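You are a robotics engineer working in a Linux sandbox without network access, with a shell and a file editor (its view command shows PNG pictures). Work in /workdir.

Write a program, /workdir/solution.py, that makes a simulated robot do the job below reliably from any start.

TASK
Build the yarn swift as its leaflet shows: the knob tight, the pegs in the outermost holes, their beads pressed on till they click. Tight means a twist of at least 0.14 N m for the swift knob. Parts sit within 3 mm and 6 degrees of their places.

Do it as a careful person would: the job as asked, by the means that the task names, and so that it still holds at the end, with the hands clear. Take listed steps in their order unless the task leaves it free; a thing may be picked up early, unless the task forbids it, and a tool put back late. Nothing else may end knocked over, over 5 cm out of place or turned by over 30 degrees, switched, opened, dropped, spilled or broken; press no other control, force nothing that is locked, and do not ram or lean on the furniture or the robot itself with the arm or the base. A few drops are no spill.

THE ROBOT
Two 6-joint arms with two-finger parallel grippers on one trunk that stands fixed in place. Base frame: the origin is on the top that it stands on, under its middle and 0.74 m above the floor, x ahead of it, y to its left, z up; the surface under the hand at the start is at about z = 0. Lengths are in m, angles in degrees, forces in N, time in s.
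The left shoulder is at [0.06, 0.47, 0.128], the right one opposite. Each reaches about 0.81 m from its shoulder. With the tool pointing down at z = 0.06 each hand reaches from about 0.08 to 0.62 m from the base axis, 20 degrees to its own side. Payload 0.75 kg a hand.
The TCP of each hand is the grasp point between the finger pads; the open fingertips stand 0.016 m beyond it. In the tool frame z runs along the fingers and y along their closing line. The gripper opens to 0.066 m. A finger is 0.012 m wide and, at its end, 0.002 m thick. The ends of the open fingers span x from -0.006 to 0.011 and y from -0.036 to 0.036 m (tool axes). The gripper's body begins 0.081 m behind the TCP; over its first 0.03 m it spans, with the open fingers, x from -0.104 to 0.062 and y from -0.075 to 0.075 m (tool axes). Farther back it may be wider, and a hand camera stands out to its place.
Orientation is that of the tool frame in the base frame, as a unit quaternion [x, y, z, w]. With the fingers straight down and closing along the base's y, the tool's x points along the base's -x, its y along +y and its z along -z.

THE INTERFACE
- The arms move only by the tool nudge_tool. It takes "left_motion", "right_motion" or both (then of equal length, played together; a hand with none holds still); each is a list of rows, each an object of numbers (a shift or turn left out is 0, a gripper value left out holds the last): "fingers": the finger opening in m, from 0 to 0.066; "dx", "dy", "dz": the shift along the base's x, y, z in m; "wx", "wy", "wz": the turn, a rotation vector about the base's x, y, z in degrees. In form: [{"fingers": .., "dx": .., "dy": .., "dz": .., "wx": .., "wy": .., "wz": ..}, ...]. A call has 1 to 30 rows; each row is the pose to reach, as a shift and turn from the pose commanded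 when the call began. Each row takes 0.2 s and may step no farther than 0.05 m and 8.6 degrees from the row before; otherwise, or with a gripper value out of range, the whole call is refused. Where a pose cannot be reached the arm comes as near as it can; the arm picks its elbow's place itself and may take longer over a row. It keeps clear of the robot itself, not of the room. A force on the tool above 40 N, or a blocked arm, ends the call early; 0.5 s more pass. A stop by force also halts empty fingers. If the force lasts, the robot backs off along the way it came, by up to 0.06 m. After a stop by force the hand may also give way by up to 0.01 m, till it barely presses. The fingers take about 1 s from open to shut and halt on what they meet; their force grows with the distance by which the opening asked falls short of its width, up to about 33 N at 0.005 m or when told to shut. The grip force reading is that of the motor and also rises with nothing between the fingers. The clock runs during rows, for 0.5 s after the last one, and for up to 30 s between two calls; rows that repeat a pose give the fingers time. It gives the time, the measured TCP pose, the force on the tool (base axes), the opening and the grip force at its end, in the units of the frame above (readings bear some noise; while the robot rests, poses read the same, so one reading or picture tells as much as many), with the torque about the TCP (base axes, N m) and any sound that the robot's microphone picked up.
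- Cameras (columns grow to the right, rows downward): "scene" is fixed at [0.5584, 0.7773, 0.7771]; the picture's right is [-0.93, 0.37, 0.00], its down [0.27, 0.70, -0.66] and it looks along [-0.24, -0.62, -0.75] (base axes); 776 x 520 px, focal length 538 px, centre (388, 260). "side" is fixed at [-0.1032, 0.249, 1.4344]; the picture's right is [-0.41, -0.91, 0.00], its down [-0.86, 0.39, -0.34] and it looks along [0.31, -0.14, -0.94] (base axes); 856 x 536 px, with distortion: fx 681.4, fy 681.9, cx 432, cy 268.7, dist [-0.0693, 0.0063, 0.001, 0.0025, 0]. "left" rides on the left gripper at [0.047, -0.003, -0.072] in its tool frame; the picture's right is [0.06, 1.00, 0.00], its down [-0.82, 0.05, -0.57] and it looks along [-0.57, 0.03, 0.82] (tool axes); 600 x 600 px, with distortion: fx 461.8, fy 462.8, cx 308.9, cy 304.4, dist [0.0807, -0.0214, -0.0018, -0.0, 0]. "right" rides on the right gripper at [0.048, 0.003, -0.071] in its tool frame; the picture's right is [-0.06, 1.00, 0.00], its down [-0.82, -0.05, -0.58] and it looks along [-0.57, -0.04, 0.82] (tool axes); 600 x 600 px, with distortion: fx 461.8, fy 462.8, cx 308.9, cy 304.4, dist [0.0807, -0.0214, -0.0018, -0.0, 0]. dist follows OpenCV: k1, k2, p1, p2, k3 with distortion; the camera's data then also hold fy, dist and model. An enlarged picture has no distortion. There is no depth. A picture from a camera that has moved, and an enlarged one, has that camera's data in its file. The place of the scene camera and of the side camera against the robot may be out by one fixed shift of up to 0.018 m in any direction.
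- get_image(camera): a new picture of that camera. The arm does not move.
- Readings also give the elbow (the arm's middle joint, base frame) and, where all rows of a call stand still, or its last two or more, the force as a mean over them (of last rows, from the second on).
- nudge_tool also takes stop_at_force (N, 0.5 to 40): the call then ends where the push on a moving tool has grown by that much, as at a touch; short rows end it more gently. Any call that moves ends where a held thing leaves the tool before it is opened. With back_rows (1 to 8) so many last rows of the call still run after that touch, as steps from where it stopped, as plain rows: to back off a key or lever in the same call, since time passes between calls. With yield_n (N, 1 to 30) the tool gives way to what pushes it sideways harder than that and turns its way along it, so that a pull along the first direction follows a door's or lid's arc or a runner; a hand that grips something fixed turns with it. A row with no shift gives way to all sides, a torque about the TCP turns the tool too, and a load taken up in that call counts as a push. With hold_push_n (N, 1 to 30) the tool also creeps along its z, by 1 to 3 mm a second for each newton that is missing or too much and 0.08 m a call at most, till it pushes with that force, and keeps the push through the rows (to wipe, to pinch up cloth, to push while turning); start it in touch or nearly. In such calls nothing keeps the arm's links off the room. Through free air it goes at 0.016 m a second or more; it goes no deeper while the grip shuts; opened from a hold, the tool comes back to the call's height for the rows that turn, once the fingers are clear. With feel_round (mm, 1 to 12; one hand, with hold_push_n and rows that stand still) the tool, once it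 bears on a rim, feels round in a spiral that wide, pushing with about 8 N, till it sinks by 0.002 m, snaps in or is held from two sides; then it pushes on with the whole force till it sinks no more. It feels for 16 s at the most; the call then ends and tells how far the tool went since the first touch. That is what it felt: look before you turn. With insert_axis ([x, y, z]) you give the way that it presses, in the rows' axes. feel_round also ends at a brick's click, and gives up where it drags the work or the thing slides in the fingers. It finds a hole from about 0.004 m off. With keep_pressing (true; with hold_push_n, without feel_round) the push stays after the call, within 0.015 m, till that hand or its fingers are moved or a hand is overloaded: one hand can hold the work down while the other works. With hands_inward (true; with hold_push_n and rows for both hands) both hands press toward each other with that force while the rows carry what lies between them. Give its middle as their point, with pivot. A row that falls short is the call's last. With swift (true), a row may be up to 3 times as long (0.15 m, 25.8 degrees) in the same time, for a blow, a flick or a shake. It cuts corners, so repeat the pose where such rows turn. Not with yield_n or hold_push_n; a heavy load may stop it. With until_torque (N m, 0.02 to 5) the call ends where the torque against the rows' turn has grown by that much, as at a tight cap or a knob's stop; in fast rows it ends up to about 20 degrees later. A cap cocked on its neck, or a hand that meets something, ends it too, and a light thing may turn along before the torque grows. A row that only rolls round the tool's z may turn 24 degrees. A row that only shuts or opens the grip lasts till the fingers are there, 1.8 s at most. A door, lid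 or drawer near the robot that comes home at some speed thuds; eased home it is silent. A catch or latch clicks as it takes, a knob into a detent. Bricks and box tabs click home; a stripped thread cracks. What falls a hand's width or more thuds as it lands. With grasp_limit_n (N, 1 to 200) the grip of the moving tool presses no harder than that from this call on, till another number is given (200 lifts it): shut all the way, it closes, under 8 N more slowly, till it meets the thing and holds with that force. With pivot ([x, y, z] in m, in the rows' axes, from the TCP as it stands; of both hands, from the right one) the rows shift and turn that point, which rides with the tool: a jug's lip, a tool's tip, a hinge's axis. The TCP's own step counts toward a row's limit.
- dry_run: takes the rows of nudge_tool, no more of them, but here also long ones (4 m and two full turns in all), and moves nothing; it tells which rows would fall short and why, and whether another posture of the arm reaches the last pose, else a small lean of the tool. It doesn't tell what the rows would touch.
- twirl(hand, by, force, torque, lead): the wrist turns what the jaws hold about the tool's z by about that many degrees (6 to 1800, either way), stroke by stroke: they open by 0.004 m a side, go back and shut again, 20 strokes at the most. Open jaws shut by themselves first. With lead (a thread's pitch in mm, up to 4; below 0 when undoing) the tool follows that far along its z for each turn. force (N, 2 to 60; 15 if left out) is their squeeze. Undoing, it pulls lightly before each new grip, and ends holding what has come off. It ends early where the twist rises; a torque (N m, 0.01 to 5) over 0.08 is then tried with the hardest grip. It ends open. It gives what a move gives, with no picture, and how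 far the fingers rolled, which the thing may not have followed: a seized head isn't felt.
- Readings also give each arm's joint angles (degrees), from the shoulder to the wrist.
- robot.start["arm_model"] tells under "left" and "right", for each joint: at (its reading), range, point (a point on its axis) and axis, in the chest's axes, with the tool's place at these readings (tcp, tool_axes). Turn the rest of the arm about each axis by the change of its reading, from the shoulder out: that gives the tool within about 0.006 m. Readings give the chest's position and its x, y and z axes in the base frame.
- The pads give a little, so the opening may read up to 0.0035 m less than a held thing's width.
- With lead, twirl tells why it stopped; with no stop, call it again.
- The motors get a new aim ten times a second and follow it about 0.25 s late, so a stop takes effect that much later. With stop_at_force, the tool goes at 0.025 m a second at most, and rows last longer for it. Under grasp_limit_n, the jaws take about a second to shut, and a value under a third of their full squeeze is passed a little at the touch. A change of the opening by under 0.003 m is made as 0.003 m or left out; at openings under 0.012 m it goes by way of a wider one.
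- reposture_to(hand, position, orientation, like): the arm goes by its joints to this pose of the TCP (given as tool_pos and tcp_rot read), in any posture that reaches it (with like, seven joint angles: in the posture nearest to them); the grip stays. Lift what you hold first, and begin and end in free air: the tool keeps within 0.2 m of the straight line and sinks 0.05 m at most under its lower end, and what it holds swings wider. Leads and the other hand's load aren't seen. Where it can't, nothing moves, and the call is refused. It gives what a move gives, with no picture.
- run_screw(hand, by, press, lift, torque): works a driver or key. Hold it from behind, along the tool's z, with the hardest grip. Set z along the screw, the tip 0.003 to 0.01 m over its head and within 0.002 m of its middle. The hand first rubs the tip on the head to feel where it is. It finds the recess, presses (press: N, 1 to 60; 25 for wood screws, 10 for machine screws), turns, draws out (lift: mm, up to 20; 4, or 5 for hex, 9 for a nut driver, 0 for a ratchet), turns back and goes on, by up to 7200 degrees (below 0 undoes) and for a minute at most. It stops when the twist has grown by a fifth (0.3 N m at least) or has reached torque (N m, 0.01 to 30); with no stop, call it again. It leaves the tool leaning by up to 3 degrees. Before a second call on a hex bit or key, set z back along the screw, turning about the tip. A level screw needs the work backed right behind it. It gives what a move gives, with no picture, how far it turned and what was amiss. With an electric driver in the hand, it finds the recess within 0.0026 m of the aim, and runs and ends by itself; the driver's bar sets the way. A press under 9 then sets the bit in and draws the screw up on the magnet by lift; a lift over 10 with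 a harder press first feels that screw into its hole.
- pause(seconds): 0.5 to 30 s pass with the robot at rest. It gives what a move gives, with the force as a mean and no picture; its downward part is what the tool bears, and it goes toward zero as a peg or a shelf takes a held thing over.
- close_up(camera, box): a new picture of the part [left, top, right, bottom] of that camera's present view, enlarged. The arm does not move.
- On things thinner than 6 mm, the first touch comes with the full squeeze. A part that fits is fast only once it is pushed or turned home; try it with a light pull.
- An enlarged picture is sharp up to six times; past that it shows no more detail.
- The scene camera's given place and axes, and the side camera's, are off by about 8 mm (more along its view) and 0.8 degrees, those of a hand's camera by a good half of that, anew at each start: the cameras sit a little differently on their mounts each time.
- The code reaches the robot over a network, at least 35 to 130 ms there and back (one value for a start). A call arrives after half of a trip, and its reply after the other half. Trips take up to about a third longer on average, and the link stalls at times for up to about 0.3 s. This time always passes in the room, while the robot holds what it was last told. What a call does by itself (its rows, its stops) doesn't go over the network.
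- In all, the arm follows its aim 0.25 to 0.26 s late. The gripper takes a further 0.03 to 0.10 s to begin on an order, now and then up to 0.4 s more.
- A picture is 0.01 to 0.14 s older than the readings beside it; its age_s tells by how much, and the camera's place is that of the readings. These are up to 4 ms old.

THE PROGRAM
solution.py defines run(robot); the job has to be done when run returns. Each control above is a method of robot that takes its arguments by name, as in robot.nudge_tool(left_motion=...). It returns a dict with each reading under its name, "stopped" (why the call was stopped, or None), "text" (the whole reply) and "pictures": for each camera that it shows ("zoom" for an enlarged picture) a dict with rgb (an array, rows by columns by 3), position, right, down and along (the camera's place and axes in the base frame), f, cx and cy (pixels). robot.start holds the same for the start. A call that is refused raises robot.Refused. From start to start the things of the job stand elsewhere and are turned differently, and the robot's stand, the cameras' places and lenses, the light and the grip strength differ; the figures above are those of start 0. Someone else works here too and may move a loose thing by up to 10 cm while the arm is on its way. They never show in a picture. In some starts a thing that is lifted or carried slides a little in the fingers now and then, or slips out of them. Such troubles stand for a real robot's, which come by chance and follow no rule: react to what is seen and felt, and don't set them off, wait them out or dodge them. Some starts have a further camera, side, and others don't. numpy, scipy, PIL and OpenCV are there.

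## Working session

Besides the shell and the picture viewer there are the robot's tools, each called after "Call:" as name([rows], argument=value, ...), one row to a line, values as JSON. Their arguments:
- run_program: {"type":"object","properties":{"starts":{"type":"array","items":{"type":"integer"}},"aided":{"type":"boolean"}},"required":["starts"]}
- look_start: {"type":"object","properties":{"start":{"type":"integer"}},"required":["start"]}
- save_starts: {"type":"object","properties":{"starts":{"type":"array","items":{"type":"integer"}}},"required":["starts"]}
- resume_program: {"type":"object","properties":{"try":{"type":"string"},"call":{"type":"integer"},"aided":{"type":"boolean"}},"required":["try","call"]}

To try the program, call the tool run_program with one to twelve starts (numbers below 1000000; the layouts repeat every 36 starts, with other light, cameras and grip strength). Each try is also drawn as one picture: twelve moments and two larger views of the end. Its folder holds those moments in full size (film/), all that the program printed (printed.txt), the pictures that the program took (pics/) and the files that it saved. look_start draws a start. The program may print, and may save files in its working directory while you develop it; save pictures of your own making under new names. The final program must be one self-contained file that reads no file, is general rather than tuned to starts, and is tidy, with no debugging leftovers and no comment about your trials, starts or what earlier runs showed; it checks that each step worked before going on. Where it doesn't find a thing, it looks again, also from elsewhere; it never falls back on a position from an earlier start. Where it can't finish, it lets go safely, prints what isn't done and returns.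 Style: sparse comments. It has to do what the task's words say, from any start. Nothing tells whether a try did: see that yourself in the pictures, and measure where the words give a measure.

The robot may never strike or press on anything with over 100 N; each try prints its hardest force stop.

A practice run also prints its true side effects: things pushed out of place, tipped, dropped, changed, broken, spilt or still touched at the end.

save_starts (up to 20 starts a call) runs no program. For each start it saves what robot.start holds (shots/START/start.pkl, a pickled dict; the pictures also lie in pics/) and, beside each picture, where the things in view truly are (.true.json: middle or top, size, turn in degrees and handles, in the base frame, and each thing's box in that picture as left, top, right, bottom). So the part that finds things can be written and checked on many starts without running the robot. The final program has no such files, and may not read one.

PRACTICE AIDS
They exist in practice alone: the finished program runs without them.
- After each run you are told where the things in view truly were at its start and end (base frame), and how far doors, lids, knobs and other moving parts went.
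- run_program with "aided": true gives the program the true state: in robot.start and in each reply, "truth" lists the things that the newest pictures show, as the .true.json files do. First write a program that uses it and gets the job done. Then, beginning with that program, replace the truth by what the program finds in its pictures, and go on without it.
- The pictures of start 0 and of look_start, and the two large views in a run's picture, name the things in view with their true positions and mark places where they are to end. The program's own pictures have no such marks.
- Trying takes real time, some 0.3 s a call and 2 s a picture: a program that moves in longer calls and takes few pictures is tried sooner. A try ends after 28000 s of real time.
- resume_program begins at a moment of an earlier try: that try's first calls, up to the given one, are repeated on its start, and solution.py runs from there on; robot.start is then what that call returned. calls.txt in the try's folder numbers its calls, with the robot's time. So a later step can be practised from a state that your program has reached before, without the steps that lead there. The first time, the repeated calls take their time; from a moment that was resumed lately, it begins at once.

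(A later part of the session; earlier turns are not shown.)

```bash
cd /workdir && wc -l src/*.py && cat src/a_arm.py
```

```text
  400 src/a_arm.py
  208 src/b_shapes.py
  276 src/c_view.py
  188 src/d_find.py
  170 src/e_plan.py
  781 src/f_job.py
 2023 total
"""Builds the yarn swift with two soft arms, guided by their hand cameras. Metres and degrees."""
from collections import namedtuple
from copy import copy
from functools import lru_cache
from itertools import chain, product

import cv2
import numpy as np
from scipy.optimize import least_squares
from scipy.spatial.distance import cdist
from scipy.spatial.transform import Rotation

UP = np.array([0., 0., 1.])
FLAT = np.array([1., 1., 0.])
OPEN = .066


class Failed(Exception):
    """A step did not work."""


def norm(v):
    return np.linalg.norm(v, axis=-1)


def unit(v):
    return v / np.maximum(norm(v), 1e-12)[..., None]


def wrap(angle, period=360):
    return (angle + period / 2) % period - period / 2


def heading(angle):
    return np.array([np.cos(np.radians(angle)), np.sin(np.radians(angle)), 0.])


def bearing(v):
    return np.degrees(np.arctan2(v[1], v[0]))


def rot_z(angle):
    c, s, _ = heading(angle)
    return np.array([[c, -s, 0], [s, c, 0], [0, 0, 1]])


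def rot_y(angle):
    c, s, _ = heading(angle)
    return np.array([[c, 0, s], [0, 1, 0], [-s, 0, c]])


def turn(vector):
    return cv2.Rodrigues(np.radians(np.asarray(vector, float)))[0]


def turn_of(R):
    return Rotation.from_matrix(R).as_rotvec(degrees=True)


def tilt_of(R):
    return np.degrees(np.arccos(np.clip(R[2, 2], -1, 1)))


def tilt_between(A, B):
    return np.degrees(np.arccos(np.clip((np.sum(A * B) - 1) / 2, -1, 1)))


def align(a, b):
    """The smallest rotation that takes the direction a to b."""
    return turn(unit(np.cross(a, b)) * np.degrees(np.arccos(np.clip(a @ b, -1, 1))))


def segment_distance(X, a, b):
    t = np.clip(((X - a) * (b - a)).sum(-1) / np.maximum(norm(b - a) ** 2, 1e-12), 0, 1)
    return norm(X - a - t[..., None] * (b - a))


def ball_line(a, b, radius, count):
    return np.c_[np.linspace(a, b, count), np.full(count, radius)]


def ball_ring(middle, reach, radius):
    around = np.linspace(0, 360, int(5 * reach / radius), endpoint=False)
    return np.array([[*(middle + reach * heading(a)), radius] for a in around])


def tool_axes(azimuth, pitch=0.):
    """Fingers down, closing across the azimuth; a negative pitch points them along it."""
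    return rot_z(azimuth) @ rot_y(pitch) @ np.diag([-1., 1., -1.])


def camera_axes(picture):
    u, _, v = np.linalg.svd(np.array([picture['right'], picture['down'], picture['along']], float).T)
    return u @ v


@lru_cache
def hand_boxes(gap):
    """Lowest and highest corners of boxes around the hand, in tool axes."""
    z = np.array([16, 9, 1, -10, -26, -46, -70])
    grown, y = np.minimum((16 - z[1:]) / 58, 1), gap * 500
    boxes = [((-4 - 24 * g, side * y, low), (8 + 20 * g, side * (y + 2 + 25 * g), high))
             for g, low, high in zip(grown, z[1:], z) for side in (1, -1)]
    boxes += [((-25, -75, -98), (25, 75, -70)), ((25, -14, -95), (63, 14, -72)),
              ((-120, -25, -140), (0, 25, -90)), ((-42, -42, -230), (42, 42, -98))]
    return np.min(boxes, 1) / 1000, np.max(boxes, 1) / 1000


class Link:
    """The robot, with its newest readings and what it has heard."""

    def __init__(self, robot):
        self.robot, self.readings, self.sounds, self.adrift = robot, robot.start, '', {'left', 'right'}

    def call(self, name, **arguments):
        try:
            reply = getattr(self.robot, name)(**arguments)
        except self.robot.Refused as refusal:
            raise Failed(f'{name} was refused: {refusal}')
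        if reply.get('stopped'):
            self.adrift = {'left', 'right'}
        if 'left_tool_pos' in reply:
            self.readings = reply
        self.sounds += ' ' + str(reply.get('heard') or '')
        return reply


class Arm:
    UPPER, FORE, HAND = np.array([.0596, 0, .3]), .3, .1998
    LOW = np.array([-170, -90, 20, -165, 8, -170])
    HIGH = np.array([170, 68, 168, 165, 123, 170])
    FRICTION = np.array([.3, .55, .45, .2, .15, .33])
    # Spread of the errors: joint zeros, camera turn and shift, base shift and turn.
    ERRORS = np.r_[1.5, 1, 1, 4, 3, 4, [.4] * 3, [.004] * 3, [.006] * 3, [.5] * 3]

    def __init__(self, link, name):
        self.link, self.name = link, name
        start = link.readings
        model, picture = start['arm_model'][name], start['pictures'][name]
        self.shoulder = np.add(start['chest position'], model['point'][1])
        self.base = np.vstack([ball_ring(self.shoulder * FLAT + .05 * UP, .09, .03), [*self.shoulder, .055]])
        self.side = 1 if name == 'right' else -1
        p, R = np.array(self.read('tool_pos')), Rotation.from_quat(self.read('tcp_rot')).as_matrix()
        self.mount = R.T @ (picture['position'] - p), R.T @ camera_axes(picture)
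        self.errors, self.known = np.zeros(18), (None, None)
        self.command = self.joints()
        self.load = self.offset = self.load_axes = self.table_colour = None

    def read(self, key):
        return self.link.readings[f'{self.name}_{key}']

    def chain(self, q):
        """Nominal elbow, wrist, TCP and tool axes."""
        R = rot_z(q[0]) @ rot_y(q[1])
        elbow = self.shoulder + R @ self.UPPER
        R = R @ rot_y(q[2])
        wrist = elbow + R[:, 2] * self.FORE
        R = R @ rot_z(q[3]) @ rot_y(q[4]) @ rot_z(q[5])
        return elbow, wrist, wrist + R[:, 2] * self.HAND, R

    def unchain(self, p, R):
        w = p - R[:, 2] * self.HAND - self.shoulder
        upper, bend = norm(self.UPPER), np.arctan2(self.UPPER[0], self.UPPER[2])
        e = np.arccos(np.clip((w @ w - upper ** 2 - self.FORE ** 2) / (2 * upper * self.FORE), -1, 1))
        lift = np.arctan2(norm(w[:2]), w[2]) - np.arctan2(self.FORE * np.sin(e), upper + self.FORE * np.cos(e))
        q = np.degrees([np.arctan2(w[1], w[0]), lift - bend, e + bend])
        M = (rot_z(q[0]) @ rot_y(q[1] + q[2])).T @ R
        return np.r_[q, bearing(M[:, 2]), tilt_of(M), bearing(M[2] * [-1, 1, 1])]

    def joints(self):
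        """The joint readings, made finer by the reading of the tool's position."""
        if self.known[0] is not self.link.readings:
            q = np.delete(self.read('joint angles'), 2) * [self.side, 1, 1, self.side, 1, self.side]
            p = self.chain(q)[2]
            J = np.array([self.chain(q + d)[2] - p for d in np.eye(6) / 10]).T * 10
            self.known = self.link.readings, q + J.T @ np.linalg.solve(J @ J.T + 2e-6 * np.eye(3), self.read('tool_pos') - p)
        return self.known[1].copy()

    def pose(self, q=None, errors=None):
        """The true TCP and tool axes at these joint readings."""
        e = self.errors if errors is None else errors
        p, R = self.chain((self.joints() if q is None else q) + e[:6])[2:]
        B = turn(e[15:])
        return B @ (p - self.shoulder) + self.shoulder + e[12:15], B @ R

    def camera(self, q, errors=None):
        e = self.errors if errors is None else errors
        p, R = self.pose(q, e)
        return p + R @ (self.mount[0] + e[9:12]), R @ turn(e[6:9]) @ self.mount[1]

    def solve(self, p, R):
        e = self.errors
        B = turn(e[15:])
        return self.unchain(B.T @ (p - self.shoulder - e[12:15]) + self.shoulder, B.T @ R) - e[:6]

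    def slack(self, q):
        return min((q - self.LOW).min(), (self.HIGH - q).min())

    def point(self, offset, q=None):
        p, R = self.pose(q)
        return p + R @ offset

    def rates(self, offset):
        """How a point of the hand moves per degree of each joint."""
        q = self.joints()
        return np.array([self.point(offset, q + d) - self.point(offset, q - d) for d in np.eye(6) / 2]).T

    def sag(self, q):
        return np.array([0, 2 * norm((self.chain(q)[1] - self.shoulder)[:2]), .5, 0, 0, 0])

    def play(self, commands, fingers=None, **options):
        """Sends joint commands as rows; returns why the motion was stopped, if it was."""
        for first in range(0, len(commands), 30):
            p0, R0 = self.chain(self.command)[2:]
            rows = []
            for q in commands[first:first + 30]:
                p, R = self.chain(q)[2:]
                rows.append(dict(zip(('dx', 'dy', 'dz', 'wx', 'wy', 'wz'), np.r_[p - p0, turn_of(R @ R0.T)].tolist())))
                if fingers is not None:
                    rows[-1]['fingers'] = float(np.clip(fingers, 0, OPEN))
            stopped = self.link.call('nudge_tool', **{self.name + '_motion': rows}, **options)['stopped']
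            self.command = self.joints() if stopped else q.copy()
            if stopped:
                return stopped
        return None

    def run(self, commands, fingers=None):
        stopped = self.play(commands, fingers)
        if stopped:
            raise Failed(f'the {self.name} arm was stopped: {stopped}')

    def push(self, goal, rows):
        self.run(np.linspace(self.command, goal, max(rows, len(self.bridge(self.command, goal))) + 1)[1:])

    def grip(self, opening):
        self.play([self.command], opening)
        return self.gap()

    def sync(self):
        """Ties the commanded pose to the measured one; only in free air."""
        q = self.joints()
        q = q - self.sag(q)
        p, R = self.chain(q)[2:]
        try:
            self.link.call('reposture_to', hand=self.name, position=p.tolist(),
                           orientation=Rotation.from_matrix(R).as_quat().tolist())
        except Failed:
            return
        self.command = q
        self.link.adrift.discard(self.name)

    def line(self, q, p, R=None):
        """Joints along the straight way from the joints q to a pose."""
        p0, R0 = self.pose(q)
        w = turn_of(R @ R0.T) if R is not None else np.zeros(3)
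        n = int(max(norm(p - p0) / .012, norm(w) / 4)) + 1
        way = [self.solve(p0 + (p - p0) * t, turn(w * t) @ R0) for t in np.arange(1, n + 1) / n]
        return [q] + [np.clip(s, self.LOW - 2, self.HIGH + 2) for s in way]

    def follow(self, legs, speed=.035, fingers=None):
        """Runs through legs of joint waypoints, leading each joint by its friction and sag."""
        rows = [legs[0][0]]
        for leg in legs:
            leg = np.array(leg)
            poses = [self.chain(q)[2:] for q in leg]
            steps = [max(norm(b[0] - a[0]) / speed, tilt_between(a[1], b[1]) / 7, abs(d).max() / 7, 1e-6)
                     for a, b, d in zip(poses, poses[1:], np.diff(leg, axis=0))]
            gone = np.r_[0, np.cumsum(steps)]
            n = int(gone[-1] + 1.7)
            marks = np.minimum(np.arange(1, n + 1) / (n - .7), 1) * gone[-1]
            rows += list(np.array([np.interp(marks, gone, joint) for joint in leg.T]).T)
        lead = self.command + self.sag(rows[0]) - rows[0]
        commands = [self.command]
        for a, b in zip(rows, rows[1:]):
            lead = np.clip(lead + 4 * (b - a), -self.FRICTION, self.FRICTION)
            commands += self.bridge(commands[-1], b + lead - self.sag(b))
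        self.run(commands[1:], fingers)

    def bridge(self, a, b):
        """Rows from one command to the next within the limits of a step."""
        (p0, R0), (p1, R1) = self.chain(a)[2:], self.chain(b)[2:]
        n = int(max(norm(p1 - p0) / .046, tilt_between(R0, R1) / 8.2)) + 1
        return list(np.linspace(a, b, n + 1)[1:])

    def move(self, p, R=None, speed=.012, fingers=None):
        self.follow([self.line(self.joints(), np.asarray(p, float), R)], speed, fingers)

    def rise(self, height, speed=.02):
        self.move(self.pose()[0] + height * UP, speed=speed)

    def nudge(self, offset, shift, rows=2):
        """Shifts a point of the hand a little, by the three joints that do so most finely."""
        q, step = self.joints(), np.zeros(6)
        step[[1, 3, 4]] = np.linalg.solve(self.rates(offset)[:, [1, 3, 4]], shift)
        self.push(q - self.sag(q) + (abs(step) > .08) * (.9 * step + self.FRICTION * np.sign(step)), rows)

    def settle(self, offset, X, tolerance=.0007, in_height=.0012, tries=4):
        for _ in range(tries):
            miss = X - self.point(offset)
            miss[2] *= abs(miss[2]) > in_height
            if norm(miss) < tolerance:
                return
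            self.nudge(offset, miss)

    def press(self, depth, rows=3):
        """Leans on what lies below, as hard as if to sink by that depth."""
        q, goal = self.joints(), self.command.copy()
        step = depth / -self.rates(np.zeros(3))[2, 1]
        goal[1] = q[1] + step + self.FRICTION[1] * np.sign(step) - self.sag(q)[1]
        self.push(goal, rows)

    def relax(self):
        self.push(self.joints() - self.sag(self.joints()), 2)

    def rub(self, offset, X, tries):
        """Slides a point of the load over a rim towards X, pressing lightly; tells whether it dropped in."""
        drag, last = .0015, None
        for k in range(tries):
            q, P, rates = self.joints(), self.point(offset), self.rates(offset)
            if P[2] < X[2] - .002:
                break
            miss, touching = (X - P)[:2], P[2] < X[2] + .002
            if last is not None:
                went = (P - last[0])[:2] @ last[1] / (last[1] @ last[1])
                drag = np.clip(drag + .001 * (went < .4) - .0007 * (went > 1.6), .0005, .005)
            if touching and norm(miss) < .0007:
                miss = .001 * heading(137 * k)[:2]
            last = (P, miss) if touching else None
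            lean = np.linalg.solve(rates[:2, 3:5], miss * (1 + drag / norm(miss) if touching else .5))
            goal = self.command.copy()
            goal[3:5] = lean + (q[3:5] + self.FRICTION[3:5] * np.clip(lean / .15, -1, 1) if touching else goal[3:5])
            goal[1] = q[1] + (X[2] - P[2] - .0035) / rates[2, 1] + self.FRICTION[1] - self.sag(q)[1]
            self.push(goal, 5)
        return self.point(offset)[2] < X[2] - .002

    def peck(self, offset, X):
        """Lets a point of the load down through X with a few newtons at most; tells whether it sank in."""
        stalls, P = 0, self.point(offset)
        for _ in range(8):
            if stalls == 2 or P[2] < X[2] - .0045:
                break
            self.nudge(offset, (X - P) * FLAT * (P[2] > X[2]) - .0035 * UP)
            last, P = P, self.point(offset)
            trace('peck', miss=P - X)
            stalls += P[2] > max(last[2] - .0019, X[2] - .003)
        return P[2] < X[2] - .003

    def roll(self, angle, step=22, **options):
        """Turns about the tool's z, clockwise from above; returns why it was stopped, if it was."""
        return self.play(np.linspace(self.command, self.command + np.eye(6)[5] * angle, int(abs(angle) / step) + 2)[1:], **options)

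    def take(self, part):
        p, R = self.pose()
        self.load, self.offset, self.load_axes = part, (part.p - p) @ R, R.T @ part.R

    def carry(self):
        if self.load:
            p, R = self.pose()
            self.load.p, self.load.R = p + R @ self.offset, R @ self.load_axes

    def middle(self):
        """The middle of the load, in tool axes."""
        return self.offset + self.load_axes[:, 2] * self.load.shape.height / 2

    def gap(self):
        return round(self.read('finger_gap'), 3)

    def holds(self):
        return self.load is not None and .004 < self.gap() < self.load.hold.width + .012

    def slid(self):
        """How far the load has slid from between the pads."""
        hold = self.load.hold
        return norm((self.offset + self.load_axes[:, 2] * hold.height - hold.bite * UP)[self.load.is_bar:])

    def balls(self):
        """The arm with its load, as an obstacle."""
        q = self.joints()
        (p, R), (elbow, wrist) = self.pose(), self.chain(q + self.errors[:6])[:2]
        P = np.vstack([np.stack(np.meshgrid(*[np.linspace(a, b, int((b - a) / .025) + 2) for a, b in zip(*box)]), -1).reshape(-1, 3)
                       for box in zip(*hand_boxes(self.gap()))])
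        self.carry()
        return np.vstack([np.c_[P @ R.T + p, np.full(len(P), .005)], ball_line(elbow, wrist, .04, 8),
                          ball_line(self.shoulder, elbow, .045, 8), self.load.balls() if self.load else np.zeros((0, 4))])

    def clearance(self, q, gap, balls, loaded=False):
        """How near the arm would come to the balls, to the table or to itself."""
        (p, R), (low, high) = self.pose(q), hand_boxes(gap)
        elbow, wrist, p0, R0 = self.chain(q)
        room = (segment_distance(balls[:, :3], *self.chain(q + self.errors[:6])[:2]) - balls[:, 3]).min() - .04
        above = p[2] + np.minimum(low * R[2], high * R[2])[-4:].sum(1).min()
        own = np.vstack([self.base, ball_line(self.shoulder, elbow, .04, 8), ball_line(elbow, .7 * wrist + .3 * elbow, .015, 8)])
        balls = balls[norm(balls[:, :3] - p + .06 * R[:, 2]) < .25]
        P = np.vstack([(balls[:, :3] - p) @ R, (own[:, :3] - p0) @ R0])
        distance = norm(np.maximum(np.maximum(low - P[:, None], P[:, None] - high), 0)).min(1)
        if loaded:
            held = self.load.shape.balls()
            distance = np.minimum(distance, (cdist(P, held[:, :3] @ self.load_axes.T + self.offset) - held[:, 3]).min(1))
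        distance -= np.r_[balls[:, 3], own[:, 3]]
        return min(room, above, distance[:-8].min(), 5 * distance[-8:].min())
```

```bash
cd /workdir && cat src/b_shapes.py src/c_view.py
```

```text
class Shape:
    """A solid with its origin in the middle of its underside."""
    colour, height, radius, plain = '', 0, 0, .5

    def paint(self, P):
        return np.full(len(P), list(COLOURS).index(self.colour))

    def entry(self, origin, directions):
        """How far along each ray the solid is first met; infinite for a miss."""
        middle, reach = UP * self.height / 2, np.hypot(self.radius, self.height / 2)
        nearest = directions @ (middle - origin)
        t = nearest[:, None] + np.linspace(-reach, reach, int(np.clip(reach / .0008, 30, 130)))
        hit = self.inside(origin + directions[:, None] * t[..., None]) & (t > 0)
        return np.where(hit, t, np.inf).min(1)


class Turned(Shape):
    def __init__(self, colour, millimetres, plain=.5):
        self.colour, self.profile, self.plain = colour, np.array(millimetres) / 1000, plain
        self.radius, self.height = self.profile.max(0)
        self.outer = self.profile[:self.profile[:, 1].argmax() + 1]

    def inside(self, P, skin=.0004):
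        z = P[..., 2]
        r = np.interp(z, self.outer[:, 1] + np.arange(len(self.outer)) * 1e-9, self.outer[:, 0])
        return (z > self.outer[0, 1] + skin) & (z < self.height - skin) & (np.hypot(P[..., 0], P[..., 1]) < r - skin)

    def edges(self, eye, step):
        """Points and tangents of the outline and the sharp edges that face the eye."""
        profile, runs = self.profile, np.diff(self.profile, axis=0)
        normals = unit(runs[:, ::-1] * [1, -1])
        away, toward = norm(eye[:2]), np.arctan2(eye[1], eye[0])
        points, tangents = [], []
        for i, (r, z) in enumerate(profile[1:-1], 1):
            a = np.linspace(0, 2 * np.pi, int(np.clip(2 * np.pi * r / step, 14, 200)), endpoint=False)
            below, above = (normals[j, 0] * (away * np.cos(a) - r) + normals[j, 1] * (eye[2] - z) > 0 for j in (i - 1, i))
            convex, sharp = normals[i - 1] @ runs[i] < 0, normals[i - 1] @ normals[i] < .8
            a = a[(below != above) & convex | below & above & sharp] + toward
            points.append(np.c_[r * np.cos(a), r * np.sin(a), np.full(len(a), z)])
            tangents.append(np.c_[-np.sin(a), np.cos(a), 0 * a])
        for (r, z), run, normal in zip(profile, runs, normals):
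            k = (normal[0] * r - normal[1] * (eye[2] - z)) / (normal[0] * away + 1e-12)
            n = int(norm(run) / step + .5)
            if run[1] > 0 and abs(k) < 1 and n:
                for a in toward + np.arccos(k), toward - np.arccos(k):
                    lift = np.array([[np.cos(a), np.sin(a), 0], UP])
                    points.append(([r, z] + run * (np.arange(n)[:, None] + .5) / n) @ lift)
                    tangents.append(np.tile(unit(run @ lift), (n, 1)))
        return np.vstack(points), np.vstack(tangents)

    @lru_cache
    def balls(self):
        z = np.linspace(self.outer[0, 1] + .004, self.height - .004, int(self.height / .009) + 1)
        r = np.interp(z, self.outer[:, 1], self.outer[:, 0])
        return np.array([[*(max(b - .006, 0) * heading(a)[:2]), h, min(b, .006)] for h, b in zip(z, r)
                         for a in np.linspace(0, 360, int(b / .0025) if b > .008 else 1, endpoint=False)])


class Bead(Shape):
    colour, height, radius = 'yellow', .024, .0131
    middle = UP * .012

    def inside(self, P, skin=.0004):
        return (norm(P - self.middle) < self.radius - skin) & (P[..., 2] > skin)

    def edges(self, eye, step):
        sight, k = unit(eye - self.middle), self.radius / norm(eye - self.middle)
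        u = unit(np.cross(sight, [.3, .9, .1]))
        v = np.cross(sight, u)
        a = np.linspace(0, 2 * np.pi, int(np.clip(2 * np.pi * self.radius / step, 14, 200)), endpoint=False)[:, None]
        P = self.middle + self.radius * (k * sight + np.sqrt(1 - k * k) * (np.cos(a) * u + np.sin(a) * v))
        return P[P[:, 2] > 0], (np.cos(a) * v - np.sin(a) * u)[P[:, 2] > 0]

    def balls(self):
        return np.array([[*self.middle, self.radius]])


class Bar(Shape):
    """An arm of the cross, along its x axis."""
    colour, height, radius, width = 'wood', .016, .165, .028
    NOTCH, BAND, HOLES = .0142, (.0404, .0745), (.09, .12, .15)

    def __init__(self, band, notch_up):
        self.band, self.notch_up = band, notch_up
        L, W, H, N = self.radius, self.width / 2, self.height, self.NOTCH
        floor, roof = (0, H / 2) if notch_up else (H / 2, H)
        lines = []
        for x in 1, -1:
            for y in 1, -1:
                side = (0, y, 0)
                lines += [((x * N, y * W, H), (x * L, y * W, H), UP, side), ((x * N, y * W, 0), (x * L, y * W, 0), -UP, side),
                          ((0, y * W, roof), (x * N, y * W, roof), UP, side), ((0, y * W, floor), (x * N, y * W, floor), -UP, side),
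                          ((x * L, y * W, 0), (x * L, y * W, H), (x, 0, 0), side)]
                lines += [((x * b, y * W, 0), (x * b, y * W, H), side, side) for b in self.BAND]
            lines += [((x * L, -W, H), (x * L, W, H), UP, (x, 0, 0)), ((x * L, -W, 0), (x * L, W, 0), -UP, (x, 0, 0))]
            lines += [((x * b, -W, H), (x * b, W, H), UP, UP) for b in self.BAND]
        self.lines = np.array(lines, float)
        self.holes = [(0, roof, .00415)] + [(x * h, H - .0003, .00505) for x in (1, -1) for h in self.HOLES]

    def paint(self, P):
        banded = (abs(P[:, 0]) > self.BAND[0]) & (abs(P[:, 0]) < self.BAND[1])
        return np.where(banded, list(COLOURS).index(self.band), list(COLOURS).index('wood'))

    def inside(self, P, skin=.0004):
        x, y, z = abs(P[..., 0]), abs(P[..., 1]), P[..., 2] - self.height / 2
        notch = (x < self.NOTCH + skin) & ((z if self.notch_up else -z) > -skin)
        return (x < self.radius - skin) & (y < self.width / 2 - skin) & (abs(z) < self.height / 2 - skin) & ~notch

    def edges(self, eye, step):
        points, tangents = [], []
        for a, b, one, other in self.lines:
            facing = (eye - a) @ one > 0, (eye - a) @ other > 0
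            n = int(norm(b - a) / step + .5)
            if n and (facing[0] != facing[1] or facing[0] and one @ other > 0):
                points.append(a + (b - a) * (np.arange(n)[:, None] + .5) / n)
                tangents.append(np.tile(unit(b - a), (n, 1)))
        a = np.arange(14) * np.pi / 7
        for x, z, r in self.holes:
            points.append(np.c_[x + r * np.cos(a), r * np.sin(a), np.full(14, z)])
            tangents.append(np.c_[-np.sin(a), np.cos(a), 0 * a])
        return np.vstack(points), np.vstack(tangents)

    @lru_cache
    def balls(self):
        return np.array([[x, y, .008, .009] for x in np.linspace(-.157, .157, 27) for y in (-.006, .006)])


# Brightness, red against blue and green against both, as logarithms over the table's colour; then their spreads.
COLOURS = {
    'table': (0, 0, 0, .2, .05, .025),
    'green': (-.5, .14, .15, .22, .06, .035),
    'wood': (-.15, .85, .03, .25, .12, .025),
    'yellow': (-.28, 1.36, .32, .28, .17, .06),
    'purple': (-.5, .3, -.42, .22, .08, .08),
    'white': (.25, .33, 0, .2, .06, .025),
    'teal': (-.37, -.49, .35, .25, .22, .1),
    'orange': (-.2, 1.24, -.08, .25, .14, .03),
    'brown': (-.62, .89, -.01, .16, .07, .02),
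    'black': (-1.2, .24, -.01, .35, .08, .03),
}

SHAPES = {
    'foot': Turned('green', [(0, 0), (65, 1.2), (65, 9.2), (62, 11), (26, 17), (22.8, 21.7), (3.9, 22), (3.9, 116.5),
                             (2.8, 118), (0, 118)]),
    'column': Turned('wood', [(0, 0), (20, 0), (20, 8), (14, 16), (14, 34), (20, 42), (20, 50), (4.15, 50), (4.15, 49)]),
    'ring': Turned('white', [(0, 0), (19.8, .2), (19.9, 8.7), (4.15, 9), (4.15, 8)]),
    'teal arm': Bar('teal', True),
    'orange arm': Bar('orange', False),
    'collar': Turned('yellow', [(0, 0), (11.6, 0), (11.9, 8.4), (4.15, 9), (4.15, 8)]),
    'knob': Turned('purple', [(0, 0), (16.2, 0), (16.8, 3), (16.8, 17), (14.3, 20), (0, 20)], .27),
    'peg': Turned('wood', [(0, 11), (8, 11), (8, 19), (7, 23), (7, 81), (4, 81), (4, 88), (3.3, 89), (0, 89)]),
    'bead': Bead(),
}
PEG_WITH_TENON = Turned('wood', [(0, 0), (4.2, 0), (4.9, 1), (4.9, 11), *SHAPES['peg'].profile[1:] * 1000])

# Where a part is held: its width there, the height on the part and how far beyond the TCP the pads touch.
Hold = namedtuple('Hold', 'width height bite')
HOLDS = {
    'foot': Hold(.008, .056, .01), 'column': Hold(.04, .005, .0125), 'ring': Hold(.04, .005, .0125),
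    'teal arm': Hold(.028, .005, .0125), 'orange arm': Hold(.028, .012, .01), 'collar': Hold(.024, .005, .0125),
    'knob': Hold(.033, .01, .009), 'peg': Hold(.014, .034, .01), 'bead': Hold(.026, .012, .007),
}
# The parts on the spindle in their order, and the heights of their undersides.
SEATS = {'column': .022, 'ring': .072, 'teal arm': .081, 'orange arm': .081, 'collar': .097, 'knob': .107}
KIT = {**dict.fromkeys(SEATS, 1), 'peg': 4, 'bead': 4}


class Part:
    def __init__(self, kind, p, R=None):
        self.kind, self.shape, self.hold = kind, SHAPES[kind], HOLDS[kind]
        self.is_bar = isinstance(self.shape, Bar)
        self.p, self.R = np.array(p, float), np.eye(3) if R is None else R
        self.tries, self.lost, self.unsure = 0, False, False

    def world(self, P):
        return P @ self.R.T + self.p

    def local(self, X):
        return (X - self.p) @ self.R

    def middle(self):
        return self.world(UP * self.shape.height / 2)

    def fallen(self):
        return tilt_of(self.R) > 25

    def moved(self, shift):
        part = copy(self)
        part.p = self.p + shift
        return part

    def lay(self, spot, toward, tilt):
        """Rests the part on the table, with its axis tilted toward a bearing."""
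        self.shape = PEG_WITH_TENON if self.kind == 'peg' else self.shape
        self.R, half = rot_z(toward) @ rot_y(tilt), self.shape.height / 2
        self.p = spot * FLAT + UP * (self.shape.radius if tilt % 180 else half) - self.R[:, 2] * half
        return self

    def shift(self, pivot, motion):
        R = turn(motion[3:])
        self.p, self.R = pivot + R @ (self.p - pivot) + motion[:3], R @ self.R
        return self

    def balls(self):
        balls = self.shape.balls()
        return np.c_[self.world(balls[:, :3]), balls[:, 3]]


def finger_corners(gap, side):
    """Corners of a hull around one finger, in tool axes."""
    rings = ((.0165, -.0035, .008, 0, .002), (-.035, -.024, .025, .004, .026), (-.05, -.028, .028, .005, .027))
    rings = [*np.linspace(*rings[:2], 5), rings[2]]
    return np.array([(x, side * (gap / 2 + y), z) for z, x0, x1, y0, y1 in rings for x in (x0, x1) for y in (y0, y1)])


class View:
    """A hand camera's picture, placed by the arm's present calibration."""

    def __init__(self, arm, picture, screens=()):
        self.arm, self.gap, self.screens = arm, arm.read('finger_gap'), screens
        R = camera_axes(picture) @ arm.mount[1].T
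        self.q = arm.unchain(picture['position'] - R @ arm.mount[0], R)
        self.f = np.array([picture['f'], picture.get('fy', picture['f'])], float)
        self.centre = np.array([picture['cx'], picture['cy']]) - .5
        self.distortion = np.array(picture.get('dist', np.zeros(5)), float)
        self.rgb = np.asarray(picture['rgb'])[..., :3]
        self.size = np.array(self.rgb.shape[1::-1])
        self.place()
        self.table = self.table_colour() if arm.table_colour is None else arm.table_colour
        self.cache = {}

    def place(self, fingers=(1, -1)):
        """Takes the camera's pose from the calibration, and masks these fingers and the screens."""
        self.p, self.R = self.arm.camera(self.q)
        p, R = self.arm.pose(self.q)
        mask = np.zeros(self.rgb.shape[:2], np.uint8)
        for corners in [finger_corners(self.gap, side) @ R.T + p for side in fingers] + [
                box for box in self.screens if ((box - self.p) @ self.R[:, 2]).min() > .02]:
            cv2.fillConvexPoly(mask, cv2.convexHull(np.clip(self.project(corners), -5000, 5000).astype(np.int32)), 1)
        margin = self.f[0] * (.016 if self.arm.errors.any() else .08)
        self.free = cv2.distanceTransform(1 - mask, cv2.DIST_L2, 3) > margin
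        self.free[:3] = self.free[-3:] = self.free[:, :3] = self.free[:, -3:] = False

    def between_fingers(self):
        """This view for what the hand holds: the fingers hide none of it, but their shade turns wood brown."""
        view, classes = copy(self), self.classes.copy()
        classes[..., list(COLOURS).index('wood')] += classes[..., list(COLOURS).index('brown')]
        view.cache = {**self.cache, 'classes': classes}
        view.place(())
        return view

    def table_colour(self):
        X = np.mgrid[0:.5:.01, -.5:.5:.01, 0:1].reshape(3, -1).T
        u = self.project(X)
        rgb = self.at(self.rgb, u)[self.at(self.free, u)].astype(float) + 1
        if len(rgb) < 20:
            rgb = self.rgb[self.free][::50].astype(float) + 1
        blueness = rgb[:, 2] / rgb[:, 0]
        usual = np.median(blueness[blueness >= np.median(blueness) * .9])
        return np.median(rgb[abs(np.log(blueness / usual)) <= .08], axis=0)

    def project(self, X):
        C = (X - self.p) @ self.R
        depth = np.maximum(C[..., 2], 1e-3)
        x, y = C[..., 0] / depth, C[..., 1] / depth
        k1, k2, p1, p2, k3 = self.distortion
        r = np.minimum(x * x + y * y, 1.2)
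        g = 1 + r * (k1 + r * (k2 + r * k3))
        near = r < 1.2
        return np.stack([x * g + near * (2 * p1 * x * y + p2 * (r + 2 * x * x)),
                         y * g + near * (2 * p2 * x * y + p1 * (r + 2 * y * y))], -1) * self.f + self.centre

    def at(self, image, u):
        i = np.clip(np.rint(u), 0, self.size - 1).astype(int)
        return image[i[..., 1], i[..., 0]]

    def sees(self, X):
        return self.at(self.free, self.project(X))

    def tones(self):
        logs = np.log((cv2.GaussianBlur(self.rgb.astype(np.float32), (0, 0), 1) + 8) / np.float32(self.table + 8))
        return logs @ np.float32([[1 / 3, 1, -.5], [1 / 3, 0, 1], [1 / 3, -1, -.5]])

    @property
    def classes(self):
        """For each pixel, how likely each of COLOURS is, from 0 to 255."""
        if 'classes' not in self.cache:
            tones = self.tones()
            fits = np.dstack([(1 + (((tones - c[:3]) / c[3:]) ** 2).sum(2) / 5) ** -4 / c[3:].prod()
                              for c in np.float32(list(COLOURS.values()))])
            self.cache['classes'] = (255 * fits / (fits.sum(2, keepdims=True) + .3)).astype(np.uint8)
        return self.cache['classes']

    def share(self, colour, u):
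        return self.at(self.classes[..., list(COLOURS).index(colour)], u) / 255

    @property
    def contrast(self):
        if 'contrast' not in self.cache:
            rgb = cv2.GaussianBlur(self.rgb.astype(np.float32), (0, 0), .8) / np.float32(self.table)
            self.cache['contrast'] = rgb @ np.float32([[1 / 3, 1.5, -1.5], [1 / 3, 0, 3], [1 / 3, -1.5, -1.5]])
        return self.cache['contrast']

    def nearest_edges(self, u, normals, reach):
        """Offsets along the normals to the most likely edge, and its strength."""
        t = np.arange(-reach - 1.5, reach + 1.6, .5)
        profile = 0
        for aside in -1.5, 0, 1.5:
            w = np.float32(u[:, None] + t[:, None] * normals[:, None] + aside * normals[:, None, ::-1] * [1, -1])
            profile = profile + cv2.remap(self.contrast, w[..., 0], w[..., 1], cv2.INTER_LINEAR, borderMode=cv2.BORDER_REPLICATE) / 3
        slope = norm(profile[:, 2:] - profile[:, :-2])
        a, b, c, t = slope[:, :-2], slope[:, 1:-1], slope[:, 2:], t[2:-2]
        merit = np.where((b >= a) & (b >= c), np.sqrt(b) * np.exp(-.75 * (t / reach) ** 2), 0)
        best = np.arange(len(u)), merit.argmax(1)
        a, b, c = a[best], b[best], c[best]
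        return t[best[1]] + np.clip(.25 * (a - c) / np.minimum(a - 2 * b + c, -1e-6), -.5, .5), b * (merit[best] > 0)

    def hidden(self, X, parts):
        out = np.zeros(len(X), bool)
        rays = unit(X - self.p)
        for part in parts:
            eye, directions = part.local(self.p), rays @ part.R
            middle = UP * part.shape.height / 2 - eye
            close = ~out & (norm(np.cross(directions, middle)) < np.hypot(part.shape.radius, part.shape.height / 2))
            if close.any():
                out[close] = part.shape.entry(eye, directions[close]) < norm(X - self.p)[close] - .0005
        return out

    def outline(self, part, others=(), pixels=6):
        """World points of the part's visible edges, with their tangents."""
        eye = part.local(self.p)
        P, T = part.shape.edges(eye, norm(eye) / self.f[0] * pixels)
        X, T = part.world(P), T @ part.R.T
        keep = self.sees(X)
        keep[keep] = ~self.hidden(X[keep], {part, *others})
        return X[keep], T[keep]

    def measure(self, part, others, reach):
        """Edge points, how their offsets change as they move, the offsets in pixels and their weights."""
        X, T = self.outline(part, others)
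        if not len(X):
            return X, X, np.zeros(0), np.zeros(0)
        u = self.project(X)
        normals = unit(self.project(X + 1e-4 * T) - u)[:, ::-1] * [1, -1]
        offsets, strength = self.nearest_edges(u, normals, reach)
        slopes = np.stack([((self.project(X + d) - u) * normals).sum(1) for d in np.eye(3) * 1e-5], 1) / 1e-5
        return X, slopes, offsets, np.clip((strength - .008) / .04, 0, 1)

    def match(self, part, shifts, others=()):
        """How well the colours inside and outside the outline agree, for each shift of the part."""
        eye = part.local(self.p)
        P, T = part.shape.edges(eye, max(part.shape.radius / 14, .003))
        aside = unit(np.cross(T, P - eye)) * max(.0022, 2.2 * norm(eye) / self.f[0])
        P = np.vstack([P + aside, P - aside])
        rays = unit(P - eye)
        depth = part.shape.entry(eye, rays)
        on = np.isfinite(depth)
        P[on] = eye + rays[on] * depth[on, None]
        rim = np.tile(on[:len(T)] != on[len(T):], 2)
        rim &= (part.kind != 'foot') | (P[:, 2] < .015)
        P, on = P[rim], on[rim]
        X = part.world(P)
        u = self.project(X + shifts[:, None])
        seen = self.at(self.free, u) & ~self.hidden(X, set(others) - {part})
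        i = np.clip(np.rint(u), 0, self.size - 1).astype(int)
        agree = self.classes[i[..., 1], i[..., 0], part.shape.paint(P)] / 255 * seen
        inner, outer = (agree[:, m].sum(1) / np.maximum(seen[:, m].sum(1), .45 * m.sum() + 1) for m in (on, ~on))
        return inner - outer


def robust(offsets, weights, scale):
    return weights / (1 + (offsets / scale) ** 2) ** 1.5


def fit(views, parts, spread, others=(), pivot=None, axes=np.eye(3), reaches=(7, 4, 2.5, 2)):
    """Moves the parts as one body onto their edges; returns the share of their outline that is met.

    spread is how far they may be from where they are now: shifts, then turns about the pivot, in the given axes.
    """
    pivot = parts[0].p.copy() if pivot is None else pivot
    basis = np.kron(np.eye(2), axes) * spread
    total, met = np.zeros(6), 0
    for reach in reaches:
        X, slopes, offsets, weights = map(np.concatenate, zip(*[
            view.measure(part, [*parts, *others], reach) for view in views for part in parts]))
        if len(X) < 10:
            return 0
        J = np.c_[slopes, np.radians(np.cross(X - pivot, slopes))] @ basis
        step = np.zeros(6)
        for scale in reach, reach / 2, reach / 3, reach / 4, reach / 4:
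            w = robust(offsets - J @ step, weights, scale) / max(.8, reach / 3) ** 2
            step = np.linalg.solve(J.T @ (J * w[:, None]) + np.eye(6), J.T @ (w * offsets) - total)
        for part in parts:
            part.shift(pivot, basis @ step)
        pivot, total = pivot + (basis @ step)[:3], total + step
        met = np.mean((abs(offsets - J @ step) < 1) * (weights > .2))
    return met


def grid(reach, step, axes=np.eye(3)[:2]):
    t = np.arange(-int(reach / step), int(reach / step) + 1) * step
    return np.stack(np.meshgrid(*[t] * len(axes)), -1).reshape(-1, len(axes)) @ axes


def spot_foot(view):
    """The foot as this one view places it, whatever the calibration, or None."""
    green = view.classes[..., list(COLOURS).index('green')] > 100
    green = cv2.morphologyEx(np.uint8(green & view.free), cv2.MORPH_OPEN, np.ones((5, 5)))
    _, _, stats, centres = cv2.connectedComponentsWithStats(green)
    best, best_match = None, .45
    for area, centre in zip(stats[1:, 4], centres[1:]):
        ray = unit(view.R @ np.r_[(centre - view.centre) / view.f, 1])
        distance = (.012 - view.p[2]) / min(ray[2], -.1)
        if distance > .8 or not .3 < area / (np.pi * (.065 * view.f[0] / distance) ** 2 * max(-ray[2], .1)) < 2.5:
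            continue
        foot = Part('foot', view.p + ray * distance - .012 * UP)
        shifts = (grid(.04, .004)[:, None] + grid(.16 * distance, .02 * distance, ray[None])).reshape(-1, 3)
        scores = view.match(foot, shifts)
        if scores.max() > best_match:
            foot.p += shifts[scores.argmax()]
            best, best_match = foot, scores.max()
    if best and fit([view], [best], [.02, .02, .02, 5, 5, 0], reaches=(9, 7, 5, 3, 2)) > .45:
        return best
    return None


def calibrate_roughly(arms, sightings):
    """Finds the arms' errors from views of the foot; returns the foot."""
    middle = np.median([foot.p[:2] for _, foot in sightings], axis=0)
    seen = [(view, (foot.p - view.p) @ view.R, foot.R[:, 2] @ view.R) for view, foot in sightings
            if norm(foot.p[:2] - middle) < .12]

    def misfit(x, scale):
        errors = dict(zip(arms, x[2:].reshape(len(arms), -1) * Arm.ERRORS))
        out = [x[2:]]
        for view, offset, normal in seen:
            p, R = view.arm.camera(view.q, errors[view.arm])
            miss, ray = p + R @ offset - [*x[:2], 0], R @ unit(offset)
            r = np.r_[(miss - .8 * ray * (ray @ miss)) / (.003 * norm(offset)), (R @ normal)[:2] / .015]
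            out.append(r * scale / (norm(r) + 1e-9) * np.sqrt(np.log1p(r @ r / scale ** 2)))
        return np.concatenate(out)

    x = np.r_[middle, np.zeros(18 * len(arms))]
    for scale in 20, 4:
        x = least_squares(misfit, x, x_scale='jac', max_nfev=30, args=(scale,)).x
    for arm, errors in zip(arms, x[2:].reshape(len(arms), -1)):
        arm.errors = errors * Arm.ERRORS
    return Part('foot', [*x[:2], 0])


def calibrate(arms, views, parts, reaches):
    """Adjusts the arms' errors and the parts' places on the table to all edges in all views."""
    first = 18 * len(arms)
    size = first + 3 * len(parts)
    for reach in reaches:
        blocks = []
        for view in views:
            view.place()
            moved = [view.arm.camera(view.q, view.arm.errors + d) for d in np.diag(Arm.ERRORS) / 100]
            twists = 100 * np.array([np.r_[p - view.p, np.radians(turn_of(R @ view.R.T))] for p, R in moved])
            for k, part in enumerate(parts):
                X, slopes, offsets, weights = view.measure(part, parts, reach)
                J = np.zeros((len(X), size))
                a = 18 * arms.index(view.arm)
                J[:, a:a + 18] = -np.c_[slopes, np.cross(X - view.p, slopes)] @ twists.T
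                J[:, first + 3 * k:][:, :2] = slopes[:, :2] * .01
                if part.is_bar:
                    J[:, first + 3 * k + 2] = np.radians(np.cross(X - part.p, slopes)[:, 2])
                blocks.append((J, offsets, weights * min(1, (60 / (len(X) + 1)) ** .5)))
        J, offsets, weights = map(np.concatenate, zip(*blocks))
        total = np.r_[np.concatenate([arm.errors / Arm.ERRORS for arm in arms]), np.zeros(size - first)]
        step = np.zeros(size)
        for scale in reach, reach / 2, reach / 3, reach / 4:
            w = robust(offsets - J @ step, weights, scale)
            step = np.linalg.solve(J.T @ (J * w[:, None]) + np.eye(size), J.T @ (w * offsets) - total)
        for arm, d in zip(arms, step[:first].reshape(-1, 18)):
            arm.errors = arm.errors + d * Arm.ERRORS
        for part, d in zip(parts, step[first:].reshape(-1, 3)):
            part.shift(part.p, np.r_[d[:2] * .01, 0, 0, 0, d[2]])
    for view in views:
        view.place()
    return np.median(abs(offsets - J @ step))
```

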